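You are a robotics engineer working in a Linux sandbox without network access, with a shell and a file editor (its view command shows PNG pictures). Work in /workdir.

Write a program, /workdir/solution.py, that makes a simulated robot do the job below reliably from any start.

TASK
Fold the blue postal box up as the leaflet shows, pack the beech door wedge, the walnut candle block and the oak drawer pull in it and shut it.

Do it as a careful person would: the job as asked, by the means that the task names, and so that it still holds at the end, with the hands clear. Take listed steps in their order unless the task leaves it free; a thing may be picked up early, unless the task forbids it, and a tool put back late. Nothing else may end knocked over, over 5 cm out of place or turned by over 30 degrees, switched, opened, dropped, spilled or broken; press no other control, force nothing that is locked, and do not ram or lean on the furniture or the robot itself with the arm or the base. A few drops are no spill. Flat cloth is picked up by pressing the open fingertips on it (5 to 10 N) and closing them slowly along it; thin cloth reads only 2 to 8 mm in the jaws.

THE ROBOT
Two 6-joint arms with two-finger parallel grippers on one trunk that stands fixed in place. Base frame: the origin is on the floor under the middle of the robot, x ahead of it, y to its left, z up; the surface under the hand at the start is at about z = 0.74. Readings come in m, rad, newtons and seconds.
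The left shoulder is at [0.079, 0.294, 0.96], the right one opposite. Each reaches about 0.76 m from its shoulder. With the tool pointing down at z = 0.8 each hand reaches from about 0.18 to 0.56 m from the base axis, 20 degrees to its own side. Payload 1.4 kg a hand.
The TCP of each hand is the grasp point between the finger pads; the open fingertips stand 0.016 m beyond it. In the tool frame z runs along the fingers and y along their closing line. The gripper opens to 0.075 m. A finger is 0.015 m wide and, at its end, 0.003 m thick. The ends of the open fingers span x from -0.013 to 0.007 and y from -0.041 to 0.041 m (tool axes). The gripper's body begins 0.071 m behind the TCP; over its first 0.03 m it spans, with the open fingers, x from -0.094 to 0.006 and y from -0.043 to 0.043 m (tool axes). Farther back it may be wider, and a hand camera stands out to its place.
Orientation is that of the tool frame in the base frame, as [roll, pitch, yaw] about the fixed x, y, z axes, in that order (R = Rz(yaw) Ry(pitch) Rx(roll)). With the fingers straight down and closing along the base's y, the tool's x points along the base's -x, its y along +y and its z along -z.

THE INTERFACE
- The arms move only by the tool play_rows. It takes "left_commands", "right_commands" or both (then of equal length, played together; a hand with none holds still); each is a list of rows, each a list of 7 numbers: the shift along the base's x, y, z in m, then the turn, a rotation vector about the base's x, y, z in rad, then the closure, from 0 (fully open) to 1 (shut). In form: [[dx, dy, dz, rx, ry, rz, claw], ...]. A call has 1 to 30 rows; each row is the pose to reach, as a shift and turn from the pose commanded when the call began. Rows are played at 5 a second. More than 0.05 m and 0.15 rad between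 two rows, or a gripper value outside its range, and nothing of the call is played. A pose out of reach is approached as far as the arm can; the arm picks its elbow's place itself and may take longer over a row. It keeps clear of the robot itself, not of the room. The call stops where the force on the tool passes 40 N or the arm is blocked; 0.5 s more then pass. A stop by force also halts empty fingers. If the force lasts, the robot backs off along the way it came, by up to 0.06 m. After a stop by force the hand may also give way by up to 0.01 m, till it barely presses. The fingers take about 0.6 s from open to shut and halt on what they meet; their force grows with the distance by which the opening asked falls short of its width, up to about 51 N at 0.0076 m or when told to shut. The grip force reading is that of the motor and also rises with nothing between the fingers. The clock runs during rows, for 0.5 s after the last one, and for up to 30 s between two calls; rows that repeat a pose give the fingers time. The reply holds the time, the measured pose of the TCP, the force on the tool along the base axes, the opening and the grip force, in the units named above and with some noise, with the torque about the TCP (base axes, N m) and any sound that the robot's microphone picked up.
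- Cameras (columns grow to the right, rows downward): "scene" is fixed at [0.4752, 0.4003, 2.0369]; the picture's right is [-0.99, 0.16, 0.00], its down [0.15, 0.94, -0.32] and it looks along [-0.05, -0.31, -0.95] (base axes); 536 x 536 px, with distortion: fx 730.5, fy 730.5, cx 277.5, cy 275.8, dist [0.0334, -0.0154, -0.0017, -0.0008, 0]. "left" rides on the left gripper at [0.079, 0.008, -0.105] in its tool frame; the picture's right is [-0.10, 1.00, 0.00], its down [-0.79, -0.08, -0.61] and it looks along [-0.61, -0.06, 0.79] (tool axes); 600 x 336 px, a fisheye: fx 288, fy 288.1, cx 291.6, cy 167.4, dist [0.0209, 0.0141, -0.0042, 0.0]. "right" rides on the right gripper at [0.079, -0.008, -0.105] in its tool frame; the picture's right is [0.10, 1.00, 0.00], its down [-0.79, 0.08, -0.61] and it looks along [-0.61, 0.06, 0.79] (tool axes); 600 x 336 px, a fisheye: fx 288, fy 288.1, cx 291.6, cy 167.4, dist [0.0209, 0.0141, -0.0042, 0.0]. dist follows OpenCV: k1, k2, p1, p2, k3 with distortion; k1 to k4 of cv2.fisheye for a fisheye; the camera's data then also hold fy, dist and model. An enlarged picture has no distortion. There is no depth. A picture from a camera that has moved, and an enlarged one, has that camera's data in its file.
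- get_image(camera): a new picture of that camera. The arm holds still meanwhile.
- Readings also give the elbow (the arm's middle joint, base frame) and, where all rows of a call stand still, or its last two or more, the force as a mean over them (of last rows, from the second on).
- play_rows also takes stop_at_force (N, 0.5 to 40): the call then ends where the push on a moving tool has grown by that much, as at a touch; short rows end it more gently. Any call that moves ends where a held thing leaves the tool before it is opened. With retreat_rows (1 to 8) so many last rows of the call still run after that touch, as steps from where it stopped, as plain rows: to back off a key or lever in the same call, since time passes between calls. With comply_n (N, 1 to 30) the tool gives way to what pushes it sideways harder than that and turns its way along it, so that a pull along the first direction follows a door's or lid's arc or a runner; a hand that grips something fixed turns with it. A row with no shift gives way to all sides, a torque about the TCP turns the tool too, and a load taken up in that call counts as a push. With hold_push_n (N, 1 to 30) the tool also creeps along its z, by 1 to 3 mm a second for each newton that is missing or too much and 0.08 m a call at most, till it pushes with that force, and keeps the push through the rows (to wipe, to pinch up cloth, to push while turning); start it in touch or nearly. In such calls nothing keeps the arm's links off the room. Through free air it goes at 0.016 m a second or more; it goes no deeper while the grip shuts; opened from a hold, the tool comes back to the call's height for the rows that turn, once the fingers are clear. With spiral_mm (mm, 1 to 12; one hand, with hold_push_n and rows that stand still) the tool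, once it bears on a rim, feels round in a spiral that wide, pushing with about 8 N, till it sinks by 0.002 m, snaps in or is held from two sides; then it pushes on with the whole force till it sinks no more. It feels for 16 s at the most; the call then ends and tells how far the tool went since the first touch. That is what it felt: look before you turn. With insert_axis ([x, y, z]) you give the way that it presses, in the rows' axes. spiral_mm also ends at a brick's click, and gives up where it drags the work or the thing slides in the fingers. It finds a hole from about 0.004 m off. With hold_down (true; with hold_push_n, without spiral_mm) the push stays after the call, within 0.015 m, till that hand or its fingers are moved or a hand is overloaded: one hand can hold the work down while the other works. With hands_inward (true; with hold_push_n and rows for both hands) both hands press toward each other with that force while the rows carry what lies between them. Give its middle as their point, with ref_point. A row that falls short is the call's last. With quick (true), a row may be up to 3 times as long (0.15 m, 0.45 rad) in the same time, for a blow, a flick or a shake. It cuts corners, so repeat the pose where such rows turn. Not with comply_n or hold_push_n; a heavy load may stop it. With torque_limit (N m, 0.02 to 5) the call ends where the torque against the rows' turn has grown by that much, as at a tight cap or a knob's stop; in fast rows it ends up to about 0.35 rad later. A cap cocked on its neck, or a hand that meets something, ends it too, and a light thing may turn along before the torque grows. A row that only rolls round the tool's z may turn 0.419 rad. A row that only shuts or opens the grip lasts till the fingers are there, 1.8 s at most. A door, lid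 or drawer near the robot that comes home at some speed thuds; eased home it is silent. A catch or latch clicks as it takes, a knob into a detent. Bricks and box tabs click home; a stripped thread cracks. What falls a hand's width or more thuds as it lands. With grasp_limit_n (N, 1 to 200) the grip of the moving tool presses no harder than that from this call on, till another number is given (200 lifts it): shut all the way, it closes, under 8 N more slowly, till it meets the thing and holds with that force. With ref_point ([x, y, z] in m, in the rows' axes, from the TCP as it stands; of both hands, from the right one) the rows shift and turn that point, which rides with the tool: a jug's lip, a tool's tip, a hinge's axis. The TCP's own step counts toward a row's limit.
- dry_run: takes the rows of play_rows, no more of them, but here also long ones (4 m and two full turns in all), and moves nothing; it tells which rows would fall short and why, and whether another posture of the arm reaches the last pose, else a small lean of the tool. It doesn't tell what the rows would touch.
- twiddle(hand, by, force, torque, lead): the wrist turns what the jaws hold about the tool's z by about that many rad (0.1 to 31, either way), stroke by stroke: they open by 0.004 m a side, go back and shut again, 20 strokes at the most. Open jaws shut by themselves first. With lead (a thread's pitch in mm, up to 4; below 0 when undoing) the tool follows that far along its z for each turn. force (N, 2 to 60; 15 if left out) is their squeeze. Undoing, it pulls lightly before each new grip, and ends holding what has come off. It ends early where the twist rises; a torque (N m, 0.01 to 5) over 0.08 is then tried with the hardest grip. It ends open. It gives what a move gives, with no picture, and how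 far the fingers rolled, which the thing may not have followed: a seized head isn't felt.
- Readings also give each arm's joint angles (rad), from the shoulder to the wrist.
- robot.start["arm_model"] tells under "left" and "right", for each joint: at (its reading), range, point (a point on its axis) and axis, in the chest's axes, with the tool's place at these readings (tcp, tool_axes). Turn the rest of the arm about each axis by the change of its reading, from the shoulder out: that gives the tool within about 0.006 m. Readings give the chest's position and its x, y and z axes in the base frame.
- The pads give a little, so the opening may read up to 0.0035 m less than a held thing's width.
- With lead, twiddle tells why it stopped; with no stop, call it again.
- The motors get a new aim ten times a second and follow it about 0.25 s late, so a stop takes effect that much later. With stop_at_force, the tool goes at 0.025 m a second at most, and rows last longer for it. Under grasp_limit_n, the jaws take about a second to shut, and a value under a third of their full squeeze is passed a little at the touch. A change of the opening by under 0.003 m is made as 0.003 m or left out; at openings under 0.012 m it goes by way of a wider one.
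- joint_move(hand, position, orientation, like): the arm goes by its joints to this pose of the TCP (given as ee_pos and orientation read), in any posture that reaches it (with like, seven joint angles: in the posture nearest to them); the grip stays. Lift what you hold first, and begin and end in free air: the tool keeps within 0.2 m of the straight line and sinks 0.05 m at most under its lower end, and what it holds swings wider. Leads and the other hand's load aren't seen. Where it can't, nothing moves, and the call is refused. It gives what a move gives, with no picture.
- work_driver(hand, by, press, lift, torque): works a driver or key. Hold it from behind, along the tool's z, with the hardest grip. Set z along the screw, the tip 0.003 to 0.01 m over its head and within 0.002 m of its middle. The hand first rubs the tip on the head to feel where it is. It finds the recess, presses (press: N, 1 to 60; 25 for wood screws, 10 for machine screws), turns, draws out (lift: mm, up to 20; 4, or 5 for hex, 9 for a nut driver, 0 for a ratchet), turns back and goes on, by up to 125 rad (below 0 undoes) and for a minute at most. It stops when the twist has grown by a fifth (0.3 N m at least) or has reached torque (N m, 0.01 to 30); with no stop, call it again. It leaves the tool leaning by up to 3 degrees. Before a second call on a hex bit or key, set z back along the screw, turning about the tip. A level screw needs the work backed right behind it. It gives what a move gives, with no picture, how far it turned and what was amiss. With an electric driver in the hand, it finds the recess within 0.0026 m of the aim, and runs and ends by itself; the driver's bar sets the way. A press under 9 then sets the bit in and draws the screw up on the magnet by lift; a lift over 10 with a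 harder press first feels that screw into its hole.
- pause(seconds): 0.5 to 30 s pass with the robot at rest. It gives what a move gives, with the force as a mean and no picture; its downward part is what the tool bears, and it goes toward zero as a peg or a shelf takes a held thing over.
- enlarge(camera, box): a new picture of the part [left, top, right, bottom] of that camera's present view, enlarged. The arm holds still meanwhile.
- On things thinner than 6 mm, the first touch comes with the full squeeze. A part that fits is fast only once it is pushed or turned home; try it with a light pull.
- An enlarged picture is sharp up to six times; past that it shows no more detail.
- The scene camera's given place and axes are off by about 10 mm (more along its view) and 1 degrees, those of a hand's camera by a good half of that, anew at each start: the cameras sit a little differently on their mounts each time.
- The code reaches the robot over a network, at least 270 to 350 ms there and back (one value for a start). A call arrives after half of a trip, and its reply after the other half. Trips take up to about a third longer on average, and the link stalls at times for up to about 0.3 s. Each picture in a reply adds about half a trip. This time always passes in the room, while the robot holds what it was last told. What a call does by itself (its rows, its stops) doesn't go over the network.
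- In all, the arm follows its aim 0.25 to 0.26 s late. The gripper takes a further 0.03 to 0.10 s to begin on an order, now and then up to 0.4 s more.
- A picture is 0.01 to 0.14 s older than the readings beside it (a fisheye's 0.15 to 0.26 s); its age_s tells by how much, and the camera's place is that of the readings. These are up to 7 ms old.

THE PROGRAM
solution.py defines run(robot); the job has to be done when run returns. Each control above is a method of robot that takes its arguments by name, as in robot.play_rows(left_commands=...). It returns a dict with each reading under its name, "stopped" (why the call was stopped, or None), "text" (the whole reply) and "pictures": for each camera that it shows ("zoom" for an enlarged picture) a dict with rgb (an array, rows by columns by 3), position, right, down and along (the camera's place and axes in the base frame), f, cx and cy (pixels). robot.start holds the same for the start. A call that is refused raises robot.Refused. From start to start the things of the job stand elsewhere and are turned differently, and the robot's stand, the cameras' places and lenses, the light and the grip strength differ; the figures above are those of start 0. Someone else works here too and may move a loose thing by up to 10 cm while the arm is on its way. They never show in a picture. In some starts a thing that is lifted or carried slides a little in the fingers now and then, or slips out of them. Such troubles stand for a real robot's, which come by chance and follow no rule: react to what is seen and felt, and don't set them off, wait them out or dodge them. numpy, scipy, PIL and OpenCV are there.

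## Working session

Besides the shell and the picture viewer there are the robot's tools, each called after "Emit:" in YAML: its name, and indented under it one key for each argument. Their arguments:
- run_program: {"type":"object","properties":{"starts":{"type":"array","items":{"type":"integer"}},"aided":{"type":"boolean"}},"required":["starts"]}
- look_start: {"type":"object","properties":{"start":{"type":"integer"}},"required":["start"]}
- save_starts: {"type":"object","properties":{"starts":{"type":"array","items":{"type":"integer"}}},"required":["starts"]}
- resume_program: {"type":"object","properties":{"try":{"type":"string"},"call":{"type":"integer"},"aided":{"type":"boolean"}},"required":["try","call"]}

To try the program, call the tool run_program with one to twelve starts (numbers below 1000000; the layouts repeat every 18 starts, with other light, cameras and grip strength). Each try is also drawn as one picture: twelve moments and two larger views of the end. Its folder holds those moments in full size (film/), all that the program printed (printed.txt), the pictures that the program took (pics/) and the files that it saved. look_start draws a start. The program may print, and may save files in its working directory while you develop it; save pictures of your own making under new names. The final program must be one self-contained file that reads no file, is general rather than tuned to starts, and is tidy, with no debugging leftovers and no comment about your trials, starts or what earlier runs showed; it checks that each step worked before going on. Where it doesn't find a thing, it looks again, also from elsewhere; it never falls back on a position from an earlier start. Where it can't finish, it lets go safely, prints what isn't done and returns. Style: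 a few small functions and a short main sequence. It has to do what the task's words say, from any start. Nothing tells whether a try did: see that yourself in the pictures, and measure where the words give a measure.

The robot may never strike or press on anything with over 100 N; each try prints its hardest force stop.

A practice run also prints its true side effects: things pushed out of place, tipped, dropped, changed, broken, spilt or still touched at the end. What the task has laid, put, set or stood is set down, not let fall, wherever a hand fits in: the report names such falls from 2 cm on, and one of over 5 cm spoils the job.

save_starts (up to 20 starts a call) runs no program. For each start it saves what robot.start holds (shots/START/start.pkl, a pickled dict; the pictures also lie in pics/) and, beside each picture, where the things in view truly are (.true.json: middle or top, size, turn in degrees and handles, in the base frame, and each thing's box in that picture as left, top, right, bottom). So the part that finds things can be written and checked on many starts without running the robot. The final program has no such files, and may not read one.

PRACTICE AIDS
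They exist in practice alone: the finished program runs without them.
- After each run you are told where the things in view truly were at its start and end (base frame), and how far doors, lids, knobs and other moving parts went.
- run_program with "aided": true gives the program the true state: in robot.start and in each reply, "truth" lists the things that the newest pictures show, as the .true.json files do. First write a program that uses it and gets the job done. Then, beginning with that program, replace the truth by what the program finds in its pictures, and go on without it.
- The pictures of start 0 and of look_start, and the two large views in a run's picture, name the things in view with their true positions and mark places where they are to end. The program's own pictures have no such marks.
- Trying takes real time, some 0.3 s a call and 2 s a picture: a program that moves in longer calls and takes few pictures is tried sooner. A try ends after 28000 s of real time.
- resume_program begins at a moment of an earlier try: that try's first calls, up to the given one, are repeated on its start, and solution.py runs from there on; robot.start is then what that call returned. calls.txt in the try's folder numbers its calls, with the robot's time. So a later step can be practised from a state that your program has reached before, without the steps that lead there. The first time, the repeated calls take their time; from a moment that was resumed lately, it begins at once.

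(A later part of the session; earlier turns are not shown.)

```bash
cd /workdir && cat src/a_base.py src/b_arm.py src/c_cam.py src/d_box.py
```

```text
from collections import namedtuple

import cv2
import numpy as np
from scipy.ndimage import map_coordinates
from scipy.optimize import least_squares
from scipy.spatial.transform import Rotation

TABLE = 0.74
CARD = 0.003
TIP = 0.018                      # where the fingertips touch, beyond the TCP
JAW = 0.075
X, Y, Z = np.eye(3)
rad = np.radians


class Failed(Exception):
    """A step of the job can't be done."""


# ---------------------------------------------------------------- poses

def turn(vector):
    return Rotation.from_rotvec(vector).as_matrix()


def turn_of(R):
    return Rotation.from_matrix(R).as_rotvec()


def about(axis, angle):
    """Rotations about the x, y or z axis (0, 1, 2) by an array of angles."""
    i, j = (axis + 1) % 3, (axis + 2) % 3
    R = np.zeros(np.shape(angle) + (3, 3))
    R[..., axis, axis] = 1
    R[..., i, i] = R[..., j, j] = np.cos(angle)
    R[..., j, i] = np.sin(angle)
    R[..., i, j] = -R[..., j, i]
    return R


def pose(R=np.eye(3), p=np.zeros(3)):
    R, p = np.asarray(R, float), np.asarray(p, float)
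    T = np.zeros(np.broadcast_shapes(R.shape[:-2], p.shape[:-1]) + (4, 4))
    T[..., :3, :3], T[..., :3, 3], T[..., 3, 3] = R, p, 1
    return T


def small_pose(x):
    return pose(turn(x[3:6]), x[:3])


def flat_pose(x, y, yaw):
    return pose(about(2, yaw), np.stack([x, y, TABLE + 0 * x], -1))


def raised(T, height):
    return pose(p=height * Z) @ T


def backed(T, by):
    return T @ pose(p=-by * Z)


def apply(T, points):
    return np.asarray(points) @ np.swapaxes(T[..., :3, :3], -1, -2) + (T[..., None, :3, 3] if T.ndim > 2 else T[:3, 3])


def unit(v):
    return v / np.linalg.norm(v, axis=-1, keepdims=True)


def heading(angle):
    return np.stack([np.cos(angle), np.sin(angle), 0 * angle], -1)


def azimuth(v):
    return np.arctan2(v[..., 1], v[..., 0])


def wrap(angle):
    return (angle + np.pi) % (2 * np.pi) - np.pi


def upright(yaw):
    """Fingers down, with the camera's side of the hand toward the heading yaw."""
    return about(2, yaw) @ np.diag([1.0, -1.0, -1.0])


def leaning(yaw, toward, lean):
    """As upright, with the hand's top leant toward a heading."""
    return about(2, toward) @ about(1, lean) @ upright(yaw - toward)


def wrench(push, R=np.eye(3)):
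    """A force followed by a torque (none, if only a force is given), turned by R."""
    push = np.asarray(push, float)
    return np.concatenate([push[..., :3] @ R.T, push[..., 3:] @ R.T if push.shape[-1] > 3 else 0 * push], -1)


inv = np.linalg.inv


# ---------------------------------------------------------------- arms

JOINTS = [0, 1, 3, 4, 5, 6]
# Spread of an arm's unknowns: joint zeros, foot pose, camera pose, play and sag.
ARM_SPREAD = np.array([[.02, .03, .03, .04, .04, .04], [.007] * 3 + [.012] * 3,
                       [.005, .005, .01] + [.008] * 3, [.002] * 6, [1e-6, .01, .01, .01, .01, 1e-6]])
PLAY = -0.002
# In rad: each joint's friction, its growth with the load (N m), and the sag with that load.
FRICTION = np.array([[8.2, 8, 6, 11.5, 12, 12.7], [0, 2.1, 2.3, 4, 13, 0], [0, -0.4, -0.6, 0, 0, 0]]) / 1e3
STIFFNESS = np.array([80.0, 80, 80, 10, 10, 10])    # of the joints, N m / rad


class Arm:
    """One arm: its kinematics, their measured errors, and the friction of its joints."""
    load = np.zeros((0, 4))      # balls that fill what the hand carries

    def __init__(self, start, side):
        model = start["arm_model"][side]
        point, axes = np.array(model["point"])[JOINTS], np.array(model["tool_axes"])
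        self.side, self.sign = side, np.sign(model["axis"][0][2])
        self.range = np.array(model["range"])[JOINTS]
        self.q = np.array(model["at"])[JOINTS]
        self.foot = np.r_[point[0, :2], point[1, 2]] + start["chest position"]
        wrist = point[5] + axes[2] * (axes[2] @ (point[4] - point[5]))
        self.links = np.linalg.norm([np.r_[(point[1] - point[0])[:2], 0], point[2] - point[1],
                                     point[3] - point[2], wrist - point[3]], axis=1)
        self.crook = self.q[1] + self.q[2] - np.arccos(unit(point[3] - point[2])[2])
        self.reach = axes @ (model["tcp"] - wrist) + TIP * Z
        seen = camera_pose(start["pictures"][side])
        self.mount = inv(self.read(self.q)) @ seen
        self.error = np.zeros((5, 6))
        self.aim, self.goal = self.q.copy(), self.q.copy()
        self.way = np.zeros(6)
        self.claw, self.width, self.force, self.push = 0.0, JAW, np.zeros(3), np.zeros(6)

    def skeleton(self, q):
        """Shoulder, elbow, forearm's end and wrist, and the tool's axes, for joint angles q."""
        swing = about(2, self.sign * q[..., 0])
        pitch = np.cumsum(q[..., 1:4], -1)
        angles = np.concatenate([np.full_like(q[..., :1], np.pi / 2), pitch - [0, self.crook, 0]], -1)
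        bones = np.stack([np.sin(angles), 0 * angles, np.cos(angles)], -1) * self.links[:, None]
        R = (swing @ about(1, pitch[..., 2]) @ about(0, self.sign * (q[..., 4] - np.pi / 2))
             @ about(2, self.sign * q[..., 5]))
        return np.cumsum(bones, -2) @ np.swapaxes(swing, -1, -2) + self.foot, R

    def read(self, q):
        """The fingertips' pose as the motors have it."""
        points, R = self.skeleton(q)
        return pose(R, points[..., 3, :] + R @ self.reach)

    def bend(self, q, way, error):
        """How far the joints truly stand from their readings."""
        pitch = np.cumsum(q[..., 1:4], -1) - [0, self.crook, 0]
        lever = np.sin(pitch)
        load = np.stack([0 * q[..., 0], lever[..., 0] + lever[..., 1], lever[..., 1], lever[..., 2],
                         (q[..., 4] - np.pi / 2) * np.cos(pitch[..., 2]), 0 * q[..., 0]], -1)
        return error[0] + (error[3] + PLAY) * way + error[4] * load

    def footing(self, error):
        return pose(p=self.foot) @ small_pose(error[1]) @ pose(p=-self.foot)

    def tip(self, q=None, way=None, error=None):
        """The fingertips' true pose."""
        q, way = (self.q, self.way) if q is None else (q, 0 if way is None else way)
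        error = self.error if error is None else error
        return self.footing(error) @ self.read(q + self.bend(q, way, error))

    def camera(self):
        return self.tip() @ self.mount @ small_pose(self.error[2])

    def solve(self, T):
        """Joint readings for true fingertip poses, and how far inside their ranges they stay."""
        T = inv(self.footing(self.error)) @ T
        wrist = T[..., :3, 3] - T[..., :3, :3] @ self.reach - self.foot
        swing = azimuth(wrist)
        M = about(2, -swing) @ T[..., :3, :3]
        pitch = np.arctan2(M[..., 0, 2], M[..., 2, 2]) % (2 * np.pi)
        out, upper, fore, last = self.links
        r = np.hypot(wrist[..., 0], wrist[..., 1]) - out - last * np.sin(pitch)
        h = wrist[..., 2] - last * np.cos(pitch)
        cosine = (r * r + h * h - upper ** 2 - fore ** 2) / (2 * upper * fore)
        elbow = np.arccos(np.clip(cosine, -1, 1))
        shoulder = np.arctan2(r, h) - np.arctan2(fore * np.sin(elbow), upper + fore * np.cos(elbow))
        q = np.stack([self.sign * swing, shoulder, elbow + self.crook, pitch - shoulder - elbow - self.crook,
                      np.pi / 2 - self.sign * np.arcsin(np.clip(M[..., 1, 2], -1, 1)),
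                      self.sign * np.arctan2(M[..., 1, 0], M[..., 1, 1])], -1)
        q = q - self.bend(q - self.error[0], 0, self.error)
        return q, self.margin(q) - 5 * np.maximum(cosine - 1, 0)

    def margin(self, q):
        """How far joint angles stay inside their ranges, and from a stretched elbow."""
        inside = np.minimum(q - self.range[:, 0], self.range[:, 1] - q).min(-1)
        return np.minimum(inside, q[..., 2] - self.crook - 0.3)

    def strain(self, q, push):
        """How far the aims must lie beyond the joints for the fingertips to give a force and a torque."""
        T, nudged = self.read(q)[..., None, :, :], self.read(q[..., None, :] + 1e-5 * np.eye(6))
        spin = (nudged[..., :3, :3] @ np.swapaxes(T[..., :3, :3], -1, -2))[..., [2, 0, 1], [1, 2, 0]]
        levers = np.concatenate([nudged[..., :3, 3] - T[..., :3, 3], spin], -1) / 1e-5
        return (levers * wrench(push)[..., None, :]).sum(-1) / STIFFNESS

    def lag(self, q, way):
        """How far the joints stay behind their aims: their friction grows with the weight they bear."""
        points, R = self.skeleton(q)
        out = heading(self.sign * q[0])
        shoulder, elbow, fore, wrist = points @ out
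        hand = wrist + 0.07 * R[:, 2] @ out
        forearm = 9.8 * (hand - elbow) + 7.8 * (fore - elbow)
        load = np.array([0, forearm + 29.4 * (elbow - shoulder), forearm, 9.8 * (hand - fore),
                         0.7 * R[:, 2] @ np.cross(Z, out), 0])
        return way * (FRICTION[0] + FRICTION[1] * np.abs(load)) + FRICTION[2] * load

    def aims(self, path):
        """Motor aims that make the joints follow a path in spite of their friction."""
        at, aims = self.goal, []
        for q in path:
            moved = np.abs(q - at) > 0.0015
            self.way = np.where(moved, np.sign(q - at), self.way)
            at = np.where(moved, q, at)
            aims.append(q + self.lag(q, self.way) - (self.error[3] + PLAY) * self.way)
        return np.array(aims)

    def nudged(self, q):
        """Aims for a small correction of an arm that stands free."""
        short = q - (self.error[3] + PLAY) * self.way - self.q
        way = np.where(np.abs(short) > 0.0025, np.sign(short), 0)
        back = self.q + 0.5 * short + 0.9 * self.lag(q, way)
        aim = np.where(way == 0, self.aim, np.where(way == self.way, self.aim + 0.9 * short, back))
        self.way = np.where(way == 0, self.way, way)
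        return aim

    def rows(self, aims, claws):
        tcp = self.read(np.vstack([self.aim, aims])) @ pose(p=-TIP * Z)
        turns = turn_of(tcp[1:, :3, :3] @ tcp[0, :3, :3].T)
        return np.c_[tcp[1:, :3, 3] - tcp[0, :3, 3], turns, claws].tolist()

    def rest(self):
        """After a stop the motors aim at where the joints are."""
        self.aim, self.goal, self.push = self.q.copy(), self.q.copy(), np.zeros(6)

    def take(self, reply):
        if self.side + "_joint angles" in reply:
            self.q = np.array(reply[self.side + "_joint angles"])[JOINTS]
            self.width = reply[self.side + "_grip_width"]
            self.force = np.array(reply[self.side + "_force"])


# ---------------------------------------------------------------- cameras

def camera_pose(picture):
    axes = np.array([picture["right"], picture["down"], picture["along"]]).T
    return pose(Rotation.from_matrix(axes).as_matrix(), picture["position"])


def project(picture, T, points):
    """Pixels of points for the picture's camera standing at T."""
    p = (points - T[:3, 3]) @ T[:3, :3]
    k, model = picture.get("dist"), picture.get("model")
    x, y = p[..., 0] / np.maximum(p[..., 2], 1e-3), p[..., 1] / np.maximum(p[..., 2], 1e-3)
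    if model == "fisheye":
        r = np.hypot(p[..., 0], p[..., 1]) + 1e-12
        t = np.minimum(np.arctan2(r, p[..., 2]), 1.6)
        s = t * np.polyval([k[3], k[2], k[1], k[0], 1], t * t) / r
        x, y = p[..., 0] * s, p[..., 1] * s
    elif k is not None:
        r2 = np.minimum(x * x + y * y, 1.0)
        s = np.polyval([k[4], k[1], k[0], 1], r2)
        x, y = (x * s + 2 * k[2] * x * y + k[3] * (r2 + 2 * x * x),
                y * s + k[2] * (r2 + 2 * y * y) + 2 * k[3] * x * y)
    return np.stack([picture["f"] * x + picture["cx"], picture.get("fy", picture["f"]) * y + picture["cy"]], -1)


def blueness(rgb):
    rgb = rgb.astype(np.float32)
    return (rgb[..., 2] - rgb[..., 0]) / (rgb[..., 2] + rgb[..., 0] + 30)


def sample(image, pixels):
    return map_coordinates(image, [pixels[..., 1], pixels[..., 0]], order=1, cval=np.nan)


# ---------------------------------------------------------------- the box

def mirrored(half):
    return half + [(-u, v) for u, v in half[::-1]]


def box_panels():
    """Name: (parent, a point of the crease, outward direction, outline), flat, from the floor's middle.

    u runs across the blank and v toward the lid; the figures are in mm."""
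    panels = {
        "floor": (None, (0, 0), (0, 1), mirrored([(86.5, -81.5), (86.5, 81.5)])),
        "front": ("floor", (0, -81.5), (0, -1), mirrored([(88, -132.3), (88, -81.5)])),
        "rim": ("front", (0, -132.3), (0, -1), mirrored([(84, -139.2), (84, -132.3)])),
        "inner": ("rim", (0, -139.2), (0, -1), mirrored([(80.9, -188.3), (83.7, -139.2)])),
        "back": ("floor", (0, 81.5), (0, 1), mirrored([(86.4, 81.5), (86.4, 132.5)])),
        "lid": ("back", (0, 132.5), (0, 1), mirrored([(82.5, 132.5), (82.5, 285.3)])),
        "flap": ("lid", (0, 285.3), (0, 1), mirrored([(77, 285.3), (65.5, 327.5)]))}
    ear = [(89.8, 78.5), (135.6, 78.5), (135.6, 118), (125.9, 137.3), (89.8, 137.3)]
    wing = [(82, 138.4), (89.5, 139.7), (98.5, 145.6), (106.5, 154), (116, 168.6), (124.6, 185.6),
            (124.6, 261.7), (82, 278)]
    for s, tag in ((1, "+"), (-1, "-")):
        wall = [(86.5, -78.5), (137.4, -78.5), (137.4, 78.5), (86.5, 78.5)]
        panels["side" + tag] = ("floor", (86.5 * s, 0), (s, 0), [(u * s, v) for u, v in wall][::s])
        panels["wing" + tag] = ("lid", (82 * s, 0), (s, 0), [(u * s, v) for u, v in wing][::s])
        for e, end in ((1, "back ear"), (-1, "front ear")):
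            panels[end + tag] = ("side" + tag, (0, 78.5 * e), (0, e), [(u * s, v * e) for u, v in ear][::s * e])
    return {name: (parent, np.r_[np.array(at) / 1e3, CARD / 2], np.r_[out, 0.0], np.array(outline) / 1e3)
            for name, (parent, at, out, outline) in panels.items()}


PANELS = box_panels()


class Box:
    """Where the box stands and how far each crease is folded."""

    def __init__(self, T, angles=None):
        self.T, self.angles = T, dict.fromkeys(PANELS, 0.0) | (angles or {})

    def frame(self, name):
        """Takes points of the flat blank's panel to where they are now."""
        parent, at, out, _ = PANELS[name]
        if parent is None:
            return self.T
        R = turn(np.cross(out, Z) * self.angles[name])
        return self.frame(parent) @ pose(R, at - R @ at)

    def folded(self, angles):
        return Box(self.T, self.angles | angles)

    def crease(self, name):
        """The frame of a panel's crease in that of the box: x leads on into the unfolded panel, z to the inside."""
        parent, at, out, _ = PANELS[name]
        return inv(self.T) @ self.frame(parent) @ pose(np.c_[out, np.cross(Z, out), Z], at)

    def corners(self, names=PANELS):
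        """Of these panels, in the box's frame."""
        local = Box(np.eye(4), self.angles)
        return np.vstack([apply(local.frame(n), np.c_[PANELS[n][3], 0 * PANELS[n][3][:, 0]]) for n in names])

    def blocks(self, names=PANELS):
        """Blocks round those of these panels that don't lie on the table."""
        blocks = [(self.frame(n), np.r_[PANELS[n][3].min(0), 0], np.r_[PANELS[n][3].max(0), CARD]) for n in names]
        return [(T, low, high) for T, low, high in blocks if T[2, 2] < 0.99 or T[2, 3] > TABLE + 0.01]


def depth(name):
    """How far a panel reaches from its crease."""
    _, at, out, outline = PANELS[name]
    return ((outline - at[:2]) @ out[:2]).max()


def family(name):
    """A panel and all that hang on it."""
    return [name] + [n for child, panel in PANELS.items() if panel[0] == name for n in family(child)]


def rim_points(step=0.004):
    """Points on the flat blank's outer edge and the outward direction at each."""
    points, normals = [], []
    for *_, outline in PANELS.values():
        for a, b in zip(outline, np.roll(outline, -1, 0)):
            n = int((np.linalg.norm(b - a) - 0.004) / step)
            along = unit(b - a)
            out = np.array([along[1], -along[0]])
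            for p in (a + b) / 2 + np.outer(np.arange(n) - (n - 1) / 2, along * step):
                tab = p[1] < -0.188 and 0.028 < abs(p[0]) < 0.067
                if not tab and not on_blank(p + 0.006 * out):
                    points.append(np.r_[p, CARD])
                    normals.append(np.r_[out, 0])
    return np.array(points), np.array(normals)


def on_blank(p):
    return any(cv2.pointPolygonTest(np.float32(panel[3]), tuple(p), False) >= 0 for panel in PANELS.values())


RIM, RIM_OUT = rim_points()
```

```bash
cd /workdir && cat src/e_see.py src/f_move.py src/g_shape.py src/h_plan.py
```

```text
# ---------------------------------------------------------------- seeing the blank

def blue_edges(picture, T, points, along, outward, reach):
    """Looks across model edges for the step from blue to not blue: found?, its pixel, the edge's normal."""
    if "blue" not in picture:
        rgb = cv2.GaussianBlur(picture["rgb"].astype(np.float32), (0, 0), 0.7)
        picture["blue"] = rgb[..., 2] - rgb[..., 0], blueness(rgb)
    at = project(picture, T, points)
    normal = unit((project(picture, T, points + 1e-3 * along) - at)[:, ::-1] * [1, -1] + 1e-9)
    normal *= np.sign(((project(picture, T, points + 1e-3 * outward) - at) * normal).sum(1))[:, None]
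    steps = np.arange(-reach - 4, reach + 4.01, 0.5)
    level, hue = (sample(image, at[:, None] + normal[:, None] * steps[:, None]) for image in picture["blue"])
    fall = np.where((hue[:, 2:-14] > 0.12) & (hue[:, 14:-2] < -0.04), level[:, 6:-10] - level[:, 10:-6], 0)
    best = np.clip(fall.argmax(1), 1, fall.shape[1] - 2)
    a, b, c = (fall[np.arange(len(best)), best + d] for d in (-1, 0, 1))
    offset = steps[8:-8][best] + 0.25 * (a - c) / np.minimum(a - 2 * b + c, -1e-6)
    return (b > 8) & (a > 0) & (c > 0) & (b >= a) & (b >= c), at + normal * offset[:, None], normal


def sight_blank(picture, guess, reaches=(30, 20, 10, 5, 3, 2)):
    """The camera's pose over the flat blank, and the root of its certainty; None if it doesn't fit."""
    x, spread = np.zeros(6), np.r_[[0.02] * 3, [0.1] * 3]
    for reach in reaches:
        found, pixels, normal = blue_edges(picture, guess @ small_pose(x), RIM, np.cross(Z, RIM_OUT), RIM_OUT, reach)
        if found.sum() < 40:
            return None

        def misfit(x):
            off = project(picture, guess @ small_pose(x), RIM[found]) - pixels[found]
            return np.r_[(off * normal[found]).sum(1), x / spread * reach / 5]
        fit = least_squares(misfit, x, loss="cauchy", f_scale=reach / 5, x_scale=spread, max_nfev=15)
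        x = fit.x
    if np.median(np.abs(fit.fun[:-6])) > 0.4:
        return None
    doubt = inv(fit.jac.T @ fit.jac) * 0.6 ** 2 + np.diag(np.r_[[0.0005] * 3, [0.002] * 3] ** 2)
    return guess @ small_pose(x), np.linalg.cholesky(inv(doubt)).T


def fingertip_pixels(arm, pictures):
    """The open fingers' ends, which stay put while the blue card moves behind them."""
    hue = np.percentile([blueness(p["rgb"]) for p in pictures], 75, axis=0).astype(np.float32)
    level = np.percentile([p["rgb"][..., 2] - p["rgb"][..., 0].astype(float) for p in pictures], 75, axis=0)
    ends = []
    for x, y in project(pictures[0], arm.mount, FINGER_ENDS).astype(int):
        window = np.s_[y - 30:y + 40, x - 35:x + 35]
        patch = cv2.resize(level[window], None, fx=4, fy=4, interpolation=cv2.INTER_CUBIC)
        dark = np.uint8(patch < np.median(level[window][hue[window] > 0.12]) / 2)
        _, labels, stats, _ = cv2.connectedComponentsWithStats(dark)
        rows, columns = np.nonzero(labels == 1 + stats[1:, 4].argmax())
        top = rows < rows.min() + 6
        ends.append([x - 35 + (columns[top].mean() + 0.5) / 4 - 0.5, y - 30 + rows.min() / 4 - 0.5])
    return np.array(ends)


FINGER_ENDS = np.array([[0.0055, -0.0385, -0.002], [0.0055, 0.0385, -0.002]])


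def fit_arms(sights, ends, blank):
    """Sets the arms' errors so that all their views of the blank agree; gives the blank's pose."""
    arms = list(ends)

    def misfit(x):
        seen_from = inv(flat_pose(*x[:3]))
        out = [x[3:], (x[:3] - blank) / [0.02, 0.02, 0.05]]
        for arm, error in zip(arms, x[3:].reshape(-1, 5, 6) * ARM_SPREAD):
            q, way, seen, root = (np.array(column) for column in zip(*sights[arm]))
            mount = arm.mount @ small_pose(error[2])
            off = inv(seen) @ seen_from @ arm.tip(q, way, error) @ mount
            out.append((root @ np.c_[off[:, :3, 3], turn_of(off[:, :3, :3])][..., None]).ravel())
            picture, pixels = ends[arm]
            out.append((project(picture, mount, FINGER_ENDS) - pixels).ravel() / 0.4)
        return np.concatenate(out)
    fit = least_squares(misfit, np.r_[blank, np.zeros(30 * len(arms))], loss="soft_l1", f_scale=2.5, max_nfev=25,
                        x_scale=np.r_[0.01, 0.01, 0.02, np.ones(30 * len(arms))])
    for arm, error in zip(arms, fit.x[3:].reshape(-1, 5, 6) * ARM_SPREAD):
        arm.error = error
    log("fit", fit.cost, len(fit.fun), fit.x[:3], [a.error * 1e3 for a in arms])
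    return fit.x[:3]


# ---------------------------------------------------------------- moving

def between(A, B, fractions):
    s = np.asarray(fractions)[:, None]
    return pose(turn(s * turn_of(B[:3, :3] @ A[:3, :3].T)) @ A[:3, :3], A[:3, 3] + s * (B[:3, 3] - A[:3, 3]))


def timed(poses, speed):
    """Poses a row apart along a way through the given ones (a repeat lasts a row), and their places among those."""
    lengths = [max(np.linalg.norm(B[:3, 3] - A[:3, 3]) / speed, np.linalg.norm(turn_of(B[:3, :3] @ A[:3, :3].T))
                   / min(0.55, 8 * speed), 0.2 * np.allclose(A, B), 1e-6) for A, B in zip(poses, poses[1:])]
    marks = np.r_[0, np.cumsum(lengths)]
    steps = np.r_[np.ones(int(np.ceil(marks[-1] * 5 - 0.4))), 0.4]
    times = np.cumsum(steps) / steps.sum() * marks[-1]
    places = np.interp(times, marks, np.arange(len(poses)))
    legs = np.minimum(places.astype(int), len(lengths) - 1)
    return np.array([between(poses[k], poses[k + 1], [s - k])[0] for k, s in zip(legs, places)]), places


def resampled(values, places):
    return np.array([np.interp(places, np.arange(len(values)), column) for column in np.transpose(values)]).T


class Hands:
    """Both arms, moved in true coordinates."""

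    def __init__(self, robot):
        self.robot = robot
        self.arms = self.left, self.right = Arm(robot.start, "left"), Arm(robot.start, "right")
        self.clicks, self.astray = 0, set()

    def take(self, reply):
        for arm in self.arms:
            arm.take(reply)
        self.clicks += str(reply.get("heard", "")).count("click")
        return reply

    def play(self, paths, claws=None, pushes=None, **options):
        """Plays joint paths, a row for each entry, for one arm or both."""
        count = max(len(path) for path in paths.values())
        plans = {}
        for arm, path in paths.items():
            index = np.minimum(np.arange(count), len(path) - 1)
            path = np.asarray(path)[index]
            push = np.broadcast_to((pushes or {}).get(arm, 0.0), (index[-1] + 1, 6))[index]
            aims = np.clip(arm.aims(path) + arm.strain(path, push), *(arm.range + [.004, -.004]).T)
            arm.goal, arm.push = path[-1], push[-1]
            plans[arm] = np.c_[aims, np.broadcast_to((claws or {}).get(arm, arm.claw), index[-1] + 1)[index].clip(0, 1)]
        return self.send(plans, **options)

    def send(self, plans, **options):
        plans = spaced(plans)
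        for first in range(0, len(next(iter(plans.values()))), 30):
            part = {arm: plan[first:first + 30] for arm, plan in plans.items()}
            rows = {arm.side + "_commands": arm.rows(plan[:, :6], plan[:, 6]) for arm, plan in part.items()}
            reply = self.take(self.robot.play_rows(**rows, **options))
            for arm, plan in part.items():
                arm.aim, arm.claw = plan[-1, :6], plan[-1, 6]
            if reply["stopped"] or "out of reach" in reply["text"]:
                self.astray = set(self.arms)
            if reply["stopped"]:
                for arm in self.arms:
                    arm.rest()
                break
        return reply

    def line(self, arm, poses, speed=0.12, width=None, push=np.zeros(3), rest=1, hold=0, **options):
        """Takes the fingertips along straight lines through poses, with an opening and a push at each.

        With hold, the other hand presses down that hard, and against the push."""
        steps, places = timed([arm.tip(arm.goal), *poses], speed)
        path, margin = arm.solve(steps)
        if margin[-1] < -0.02:
            raise Failed("a hand can't reach")
        claw = arm.claw if width is None else 1 - np.asarray(width) / JAW
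        extras = np.c_[np.broadcast_to(claw, len(poses)), np.broadcast_to(wrench(push), (len(poses), 6))]
        extras = resampled(np.vstack([np.r_[arm.claw, arm.push], extras]), places)
        index = np.minimum(np.arange(len(path) + rest), len(path) - 1)
        paths, pushes = {arm: path[index]}, {arm: extras[index, 1:]}
        if hold:
            other = self.other(arm)
            paths[other], pushes[other] = other.goal + 0 * paths[arm], wrench(pushes[arm][:, :3] * [-0.6, -0.6, 0] - hold * Z)
        return self.play(paths, {arm: extras[index, 0]}, pushes, **options)

    def swing(self, ways, widths=None):
        """Takes arms through free air by their joints, together, through the given joint angles."""
        ways = {arm: np.vstack([arm.goal, way]) for arm, way in ways.items()}
        fine = np.linspace(0, len(next(iter(ways.values()))) - 1, 121)
        seconds = 1e-6
        for arm, way in ways.items():
            T = arm.read(resampled(way, fine))
            seconds = np.maximum(seconds, np.maximum(
                np.linalg.norm(np.diff(T[:, :3, 3], axis=0), axis=1) / 0.2,
                np.linalg.norm(turn_of(T[1:, :3, :3] @ np.swapaxes(T[:-1, :3, :3], 1, 2)), axis=1) / 0.65))
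        steps = np.r_[0.6, np.ones(int(seconds.sum() * 5)), 0.5, 0.2, 0]
        places = np.interp(np.cumsum(steps) / steps.sum() * seconds.sum(), np.r_[0, np.cumsum(seconds)], fine)
        self.play({arm: resampled(way, places) for arm, way in ways.items()},
                  {arm: 1 - width / JAW for arm, width in (widths or {}).items()})
        for arm in ways:
            self.restate(arm)

    def restate(self, arm):
        """After a stop, tells a hand in free air its aim outright, as the rows only count on from the last one."""
        if arm in self.astray:
            T = arm.read(arm.aim) @ pose(p=-TIP * Z)
            self.take(self.robot.joint_move(hand=arm.side, position=T[:3, 3].tolist(), like=np.insert(arm.aim, 2, 0).tolist(),
                                            orientation=Rotation.from_matrix(T[:3, :3]).as_euler("xyz").tolist()))
            self.astray.remove(arm)

    def other(self, arm):
        return self.left if arm is self.right else self.right

    def settle(self, arm, T, within=0.001, tries=3):
        """Corrects the hand's place in free air till it is within so much of the pose."""
        for _ in range(tries):
            if np.linalg.norm(arm.tip()[:3, 3] - T[:3, 3]) < within:
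                break
            self.send({arm: np.tile(np.r_[arm.nudged(arm.solve(T)[0]), arm.claw], (2, 1))})

    def wait(self, seconds):
        self.take(self.robot.pause(seconds=seconds))

    def picture(self, arm):
        return self.robot.get_image(camera=arm.side)["pictures"][arm.side]


def spaced(plans):
    """Puts rows in between wherever a step would be too long for the robot."""
    plans = {arm: np.vstack([np.r_[arm.aim, arm.claw], plan]) for arm, plan in plans.items()}
    need = 0
    for arm, plan in plans.items():
        T = arm.read(plan[:, :6]) @ pose(p=-TIP * Z)
        need = np.maximum.reduce([need + 0 * plan[1:, 0], np.linalg.norm(np.diff(T[:, :3, 3], axis=0), axis=1) / 0.047,
                                  np.linalg.norm(turn_of(T[1:, :3, :3] @ np.swapaxes(T[:-1, :3, :3], 1, 2)), axis=1) / 0.144])
    at = np.concatenate([k + np.arange(1, n + 1) / n for k, n in enumerate(need.astype(int) + 1)])
    return {arm: resampled(plan, at) for arm, plan in plans.items()}


# ---------------------------------------------------------------- clearances

def beads(a, b, r0, r1, n):
    return np.linspace([*a, r0], [*b, r1], n) / 1e3


# Balls (x, y, z, radius) in the fingertips' frame that fill one finger and the rest of a hand.
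FINGER = np.vstack([beads((3.5, 1, -2), (2, 4, -28), 2, 4.5, 3), beads((-3.5, 1, -2), (-22, 4, -28), 2, 4.5, 3),
                    beads((0, 7, -42), (-29, 7, -42), 7.5, 7, 2), beads((-4, 10, -57), (-46, 10, -57), 11, 10, 3),
                    beads((-5, 12, -74), (-85, 12, -76), 12, 11, 4)])
HAND = np.vstack([beads((-7, y, -95), (-79, y, -95), 17, 17, 4) for y in (-28, 0, 28)]
                 + [beads((-44, 0, -124), (-44, 0, -194), 31, 31, 3), beads((-82, 0, -117), (-82, 0, -117), 18, 18, 1),
                    beads((5, 0, -133), (55, 0, -133), 12, 12, 3), beads((85, 0, -130), (85, 0, -130), 21, 21, 1)])
EXTREMES = [3, 11, 14, 19]       # the balls of a hand that stand out farthest
TIPS = 12                        # so many of an arm's balls, the first ones, are meant to touch things
CHEST = (np.eye(4), np.array([-0.16, -0.46, 0.835]), np.array([0.16, 0.46, 0.893]))


def arm_balls(arm, q, width):
    """Middles and radii of the balls that fill an arm, but for its shoulder."""
    q = q + arm.error[0]
    shoulder, elbow, fore, wrist = np.moveaxis(arm.skeleton(q)[0][..., None, :], -3, 0)
    across = heading(arm.sign * q[..., :1] + np.pi / 2)
    up, out = np.cross(unit(fore - elbow), across), np.cross(unit(wrist - fore), across)
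    s = np.linspace(0, 1, 6)[:, None]
    links = np.concatenate([shoulder + (elbow - shoulder) * s[3:], elbow + (fore - elbow) * s + 0.058 * (1 - s) * up,
                            (fore + wrist) / 2, wrist + 0.052 * out], -2)
    sides = np.tile([1, -1], len(FINGER))[:, None]
    hand = np.vstack([np.repeat(FINGER, 2, 0) * np.c_[sides ** 2, sides, sides ** 2, sides ** 2], HAND, arm.load])
    spread = np.multiply.outer(width, np.vstack([sides * Y / 2, np.zeros((len(hand) - len(sides), 3))]))
    middles = np.concatenate([apply(arm.read(q), hand[:, :3] + spread), links], -2)
    radii = np.r_[hand[:, 3], np.array([35, 40, 45, 42, 38, 35, 33, 33, 36, 34, 37]) / 1e3]
    return np.float32(apply(arm.footing(arm.error), middles)), np.float32(radii)


def gaps(balls, blocks):
    """How far each ball stays from the nearest of some blocks (pose, low corner, high corner)."""
    middles, radii = balls
    nearest = np.ones(middles.shape[:-1])
    for T, low, high in blocks:
        beyond = np.abs((middles - apply(T, (low + high) / 2)) @ T[:3, :3]) - (high - low) / 2
        nearest = np.minimum(nearest, np.sqrt((np.maximum(beyond, 0) ** 2).sum(-1)))
    return nearest - radii


def ball_gap(a, b):
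    """How far two sets of balls stay apart."""
    square = (a[0] ** 2).sum(-1)[..., :, None] + (b[0] ** 2).sum(-1)[..., None, :] - 2 * a[0] @ np.swapaxes(b[0], -1, -2)
    return ((np.sqrt(np.abs(square)) - b[1]).min(-1) - a[1]).min(-1)


def over_table(balls):
    return balls[0][..., 2] - balls[1] - TABLE


# ---------------------------------------------------------------- planning

Stroke = namedtuple("Stroke", "poses widths pushes speed")      # of the fingertips, in the box's frame
Work = namedtuple("Work", "strokes holds press cost how")       # the other hand may press at one of the holds
Plan = namedtuple("Plan", "room arm work hold")                 # hold: the other hand's pose in the box's frame
AMPLE = 0.02                                                    # more room than this is no better
HOLD, HOVER = 15.0, 0.06                                        # the holding hand's push, and its height before
HOLD_TURNS = np.array([(yaw, toward, lean) for yaw in rad(np.arange(0, 360, 24)) for lean in rad([12, 30, 45])
                       for toward in rad(np.arange(0, 360, 30 if lean > 0.3 else 90))])


def stroke(frame, R, points, widths, pushes=(0, 0, 0), speed=0.08, side=np.zeros(3)):
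    """The pad of the finger on that side (with none, the middle) goes through points of a frame."""
    points = np.atleast_2d(points)
    widths = np.broadcast_to(widths, len(points))
    aside = R[..., 1] * np.sign(R[..., 1] @ side)[..., None] * widths[:, None] / 2
    return Stroke(frame @ pose(R, points - aside), widths, wrench(pushes, frame[:3, :3]) + np.zeros((len(points), 6)), speed)


def corner_drop(R):
    """How far the fingertips' lowest corner lies under their middle."""
    return 0.006 * np.abs(R[..., 2, 0])


def elbow_room(arm, T, width, push, things, panels):
    """The balls of an arm at some poses and at its aims for them, and the room that it has, in m or tens of rad."""
    q, margin = arm.solve(T)
    aim = q + arm.strain(q, push)
    balls, aimed = arm_balls(arm, q, width), arm_balls(arm, aim, width)
    margin = np.minimum.reduce([margin, arm.margin(aim), 2.25 - q[..., 2]])
    card = np.minimum(gaps(balls, panels), over_table(balls))[..., TIPS:].min(-1)
    give = np.linalg.norm(aimed[0][..., 0, :] - balls[0][..., 0, :], axis=-1)
    room = np.minimum.reduce([(margin - 0.03) / 10, card + 0.004, gaps(balls, things).min(-1) - 0.008,
                              gaps(aimed, [CHEST]).min(-1) - 0.008, (0.135 - give) / 2])
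    return q, np.stack([balls[0], aimed[0]]), balls[1], room


def presses(points):
    """All the poses in which shut fingers may press on some points."""
    R = leaning(*HOLD_TURNS.T)
    return pose(R, np.array(points)[:, None] + corner_drop(R)[:, None] * Z).reshape(-1, 4, 4)


def best_hold(arm, box, work, things, panels, swept):
    """The best of a work's holds, clear of the balls that the other arm sweeps."""
    down, press = box.T @ work.holds, work.press
    cost = 0.006 * (1 + down[:, 2, 2]) + np.linspace(0, 0.002, len(down))
    able = arm.solve(down)[1] > 0.1
    best = -1, None
    if not able.any():
        return best
    down, cost = down[able], cost[able]
    _, middles, radii, room = elbow_room(arm, np.stack([down, backed(down, HOVER)]), 0, [[box.T[:3, :3] @ press], [0 * Z]], things, panels)
    room = np.minimum(room.min(0), AMPLE) - cost
    for batch in np.array_split(np.argsort(-room), len(room) // 40 + 1):
        if room[batch[0]] <= best[0] + 0.001:
            break
        apart = np.minimum(ball_gap((middles[:, 0, batch], radii), swept).min(0),
                           ball_gap((middles[0, 1, batch], radii), [part[:len(radii)] for part in swept]))
        score = np.minimum(room[batch], apart - 0.01 - cost[batch])
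        if score.max() > best[0]:
            best = score.max(), inv(box.T) @ down[batch[score.argmax()]]
    return best


def joined(works):
    """The poses, openings and pushes of each work, as arrays."""
    return [np.array([np.concatenate([s[k] for s in work.strokes]) for work in works]) for k in range(3)]


def hopes(arms, places, works):
    """For each place of the box, the most room that the joints and the robot's chest leave to any of the works."""
    poses, widths, pushes = joined(works)
    best = np.full(len(places), -1.0)
    for arm in arms:
        T = places[:, None, None] @ poses
        q, margin = arm.solve(T)
        room = (np.minimum(margin, 2.25 - q[..., 2]) - 0.03) / 10
        room = np.minimum(room, gaps((apply(T, HAND[EXTREMES, :3]), HAND[EXTREMES, 3]), [CHEST]).min(-1) - 0.008)
        best = np.maximum(best, (np.minimum(room.min(-1), AMPLE) - [work.cost for work in works]).max(-1))
    return best


def choose(arms, box, things, works, moving=(), states=()):
    """The arm and the way of working that leave the most room, with a hold for the other hand if one is asked for.

    The panels named moving pass through the given states of the box."""
    standing = box.blocks([name for name in PANELS if name not in moving])
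    passing = standing + [block for state in states for block in state.blocks(moving)]
    poses, widths, pushes = joined(works)
    options = []
    for arm in arms:
        q, middles, radii, room = elbow_room(arm, box.T @ poses, widths, wrench(pushes, box.T[:3, :3]), things, standing)
        room = np.minimum(room.min(1), AMPLE) - [work.cost for work in works] - (np.abs(np.diff(q, axis=1)).max((1, 2)) > 2)
        options += [(room[k], arm, work, middles[:, k], radii) for k, work in enumerate(works)]
    best = Plan(-1, None, None, None)
    for room, arm, work, middles, radii in sorted(options, key=lambda option: -option[0])[:12]:
        if room <= max(best.room + 0.002, -0.015):
            break
        hold = None
        if work.holds is not None:
            other = arms[1 - arms.index(arm)]
            held, hold = best_hold(other, box, work, things, passing, outstanding(middles, radii))
            room = min(room, held - work.cost)
        if room > best.room:
            best = Plan(room, arm, work, hold)
    return best


def outstanding(middles, radii, count=7):
    """The balls of a few of an arm's postures, the first one first, that stand for all of them."""
    middles = middles.reshape(-1, len(radii), 3)
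    picked = [0]
    for _ in range(count - 1):
        picked.append(np.abs(middles[:, None] - middles[picked]).max((2, 3)).min(1).argmax())
    return middles[picked].reshape(-1, 3), np.tile(radii, count)


def standby(arm):
    """Joint angles with the hand out of the way, on its own side."""
    return arm.solve(pose(upright(np.pi + 0.7 * np.sign(arm.foot[1])), [0.25, np.sign(arm.foot[1]) * 0.48, 0.98]))[0]


def route(arms, goals, widths, things, panels):
    """Joint angles for both arms to pass through on the way to their goals, clear of all things and of each other."""
    ends = np.array([[arm.goal for arm in arms], [goals.get(arm, arm.goal) for arm in arms]])
    free = np.array([arm in goals for arm in arms])[:, None]
    away = np.array([standby(arm) for arm in arms])
    rng = np.random.default_rng(0)
    best = np.inf, None
    for spread in (0, 0.1, 0.2, 0.3, 0.4, 0.4, 0.6, 0.6):
        count = 60 if spread else 1
        share = np.sort(rng.uniform(-0.3, 1.3, (count, 2, 2, 1)), 1).clip(0, 1) if spread else np.reshape([.3, .6], (1, 2, 1, 1))
        vias = ends[0] + share * (ends[1] - ends[0])
        vias += free * spread * (rng.uniform(0, 2, (count, 1, 2, 1)) ** 2 / 2 * (away - vias)
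                                 + rng.normal(size=(count, 1, 2, 6)) * 0.6 - np.array([0, 1, 1, -2, 0, 0]) / 3)
        ways = np.concatenate([np.broadcast_to(ends[:1], (count, 1, 2, 6)), vias, np.broadcast_to(ends[1:], (count, 1, 2, 6))], 1)
        q = np.concatenate([np.linspace(ways[:, k], ways[:, k + 1], 9, axis=1) for k in range(3)], 1)
        balls = [arm_balls(arm, q[:, :, k], max(arm.width, widths.get(arm, 0))) for k, arm in enumerate(arms)]
        rooms = [ball_gap(*balls) - 0.01]
        for k, arm in enumerate(arms):
            rooms += [gaps(balls[k], things).min(-1) - 0.01, np.minimum(gaps(balls[k], panels), over_table(balls[k])).min(-1),
                      arm.margin(q[:, :, k]) / 5]
        rooms = np.array(rooms)
        lack = (np.minimum(np.minimum(rooms[..., :1], rooms[..., -1:]) - 0.003, 0.015) - rooms).max((0, 2)).clip(0)
        cost = 1000 * lack + (np.abs(np.diff(ways, axis=1)) * [2, 2, 1, 1, 1, 1]).max((2, 3)).sum(1)
        if cost.min() < best[0]:
            best = cost.min(), ways[cost.argmin()], lack[cost.argmin()]
        if best[2] < 0.001:
            break
    log("route", spread, best[0], best[2])
    if best[2] > 0.012:
        raise Failed("no free way for the arms")
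    return {arm: best[1][1:, k] for k, arm in enumerate(arms) if arm in goals}
```

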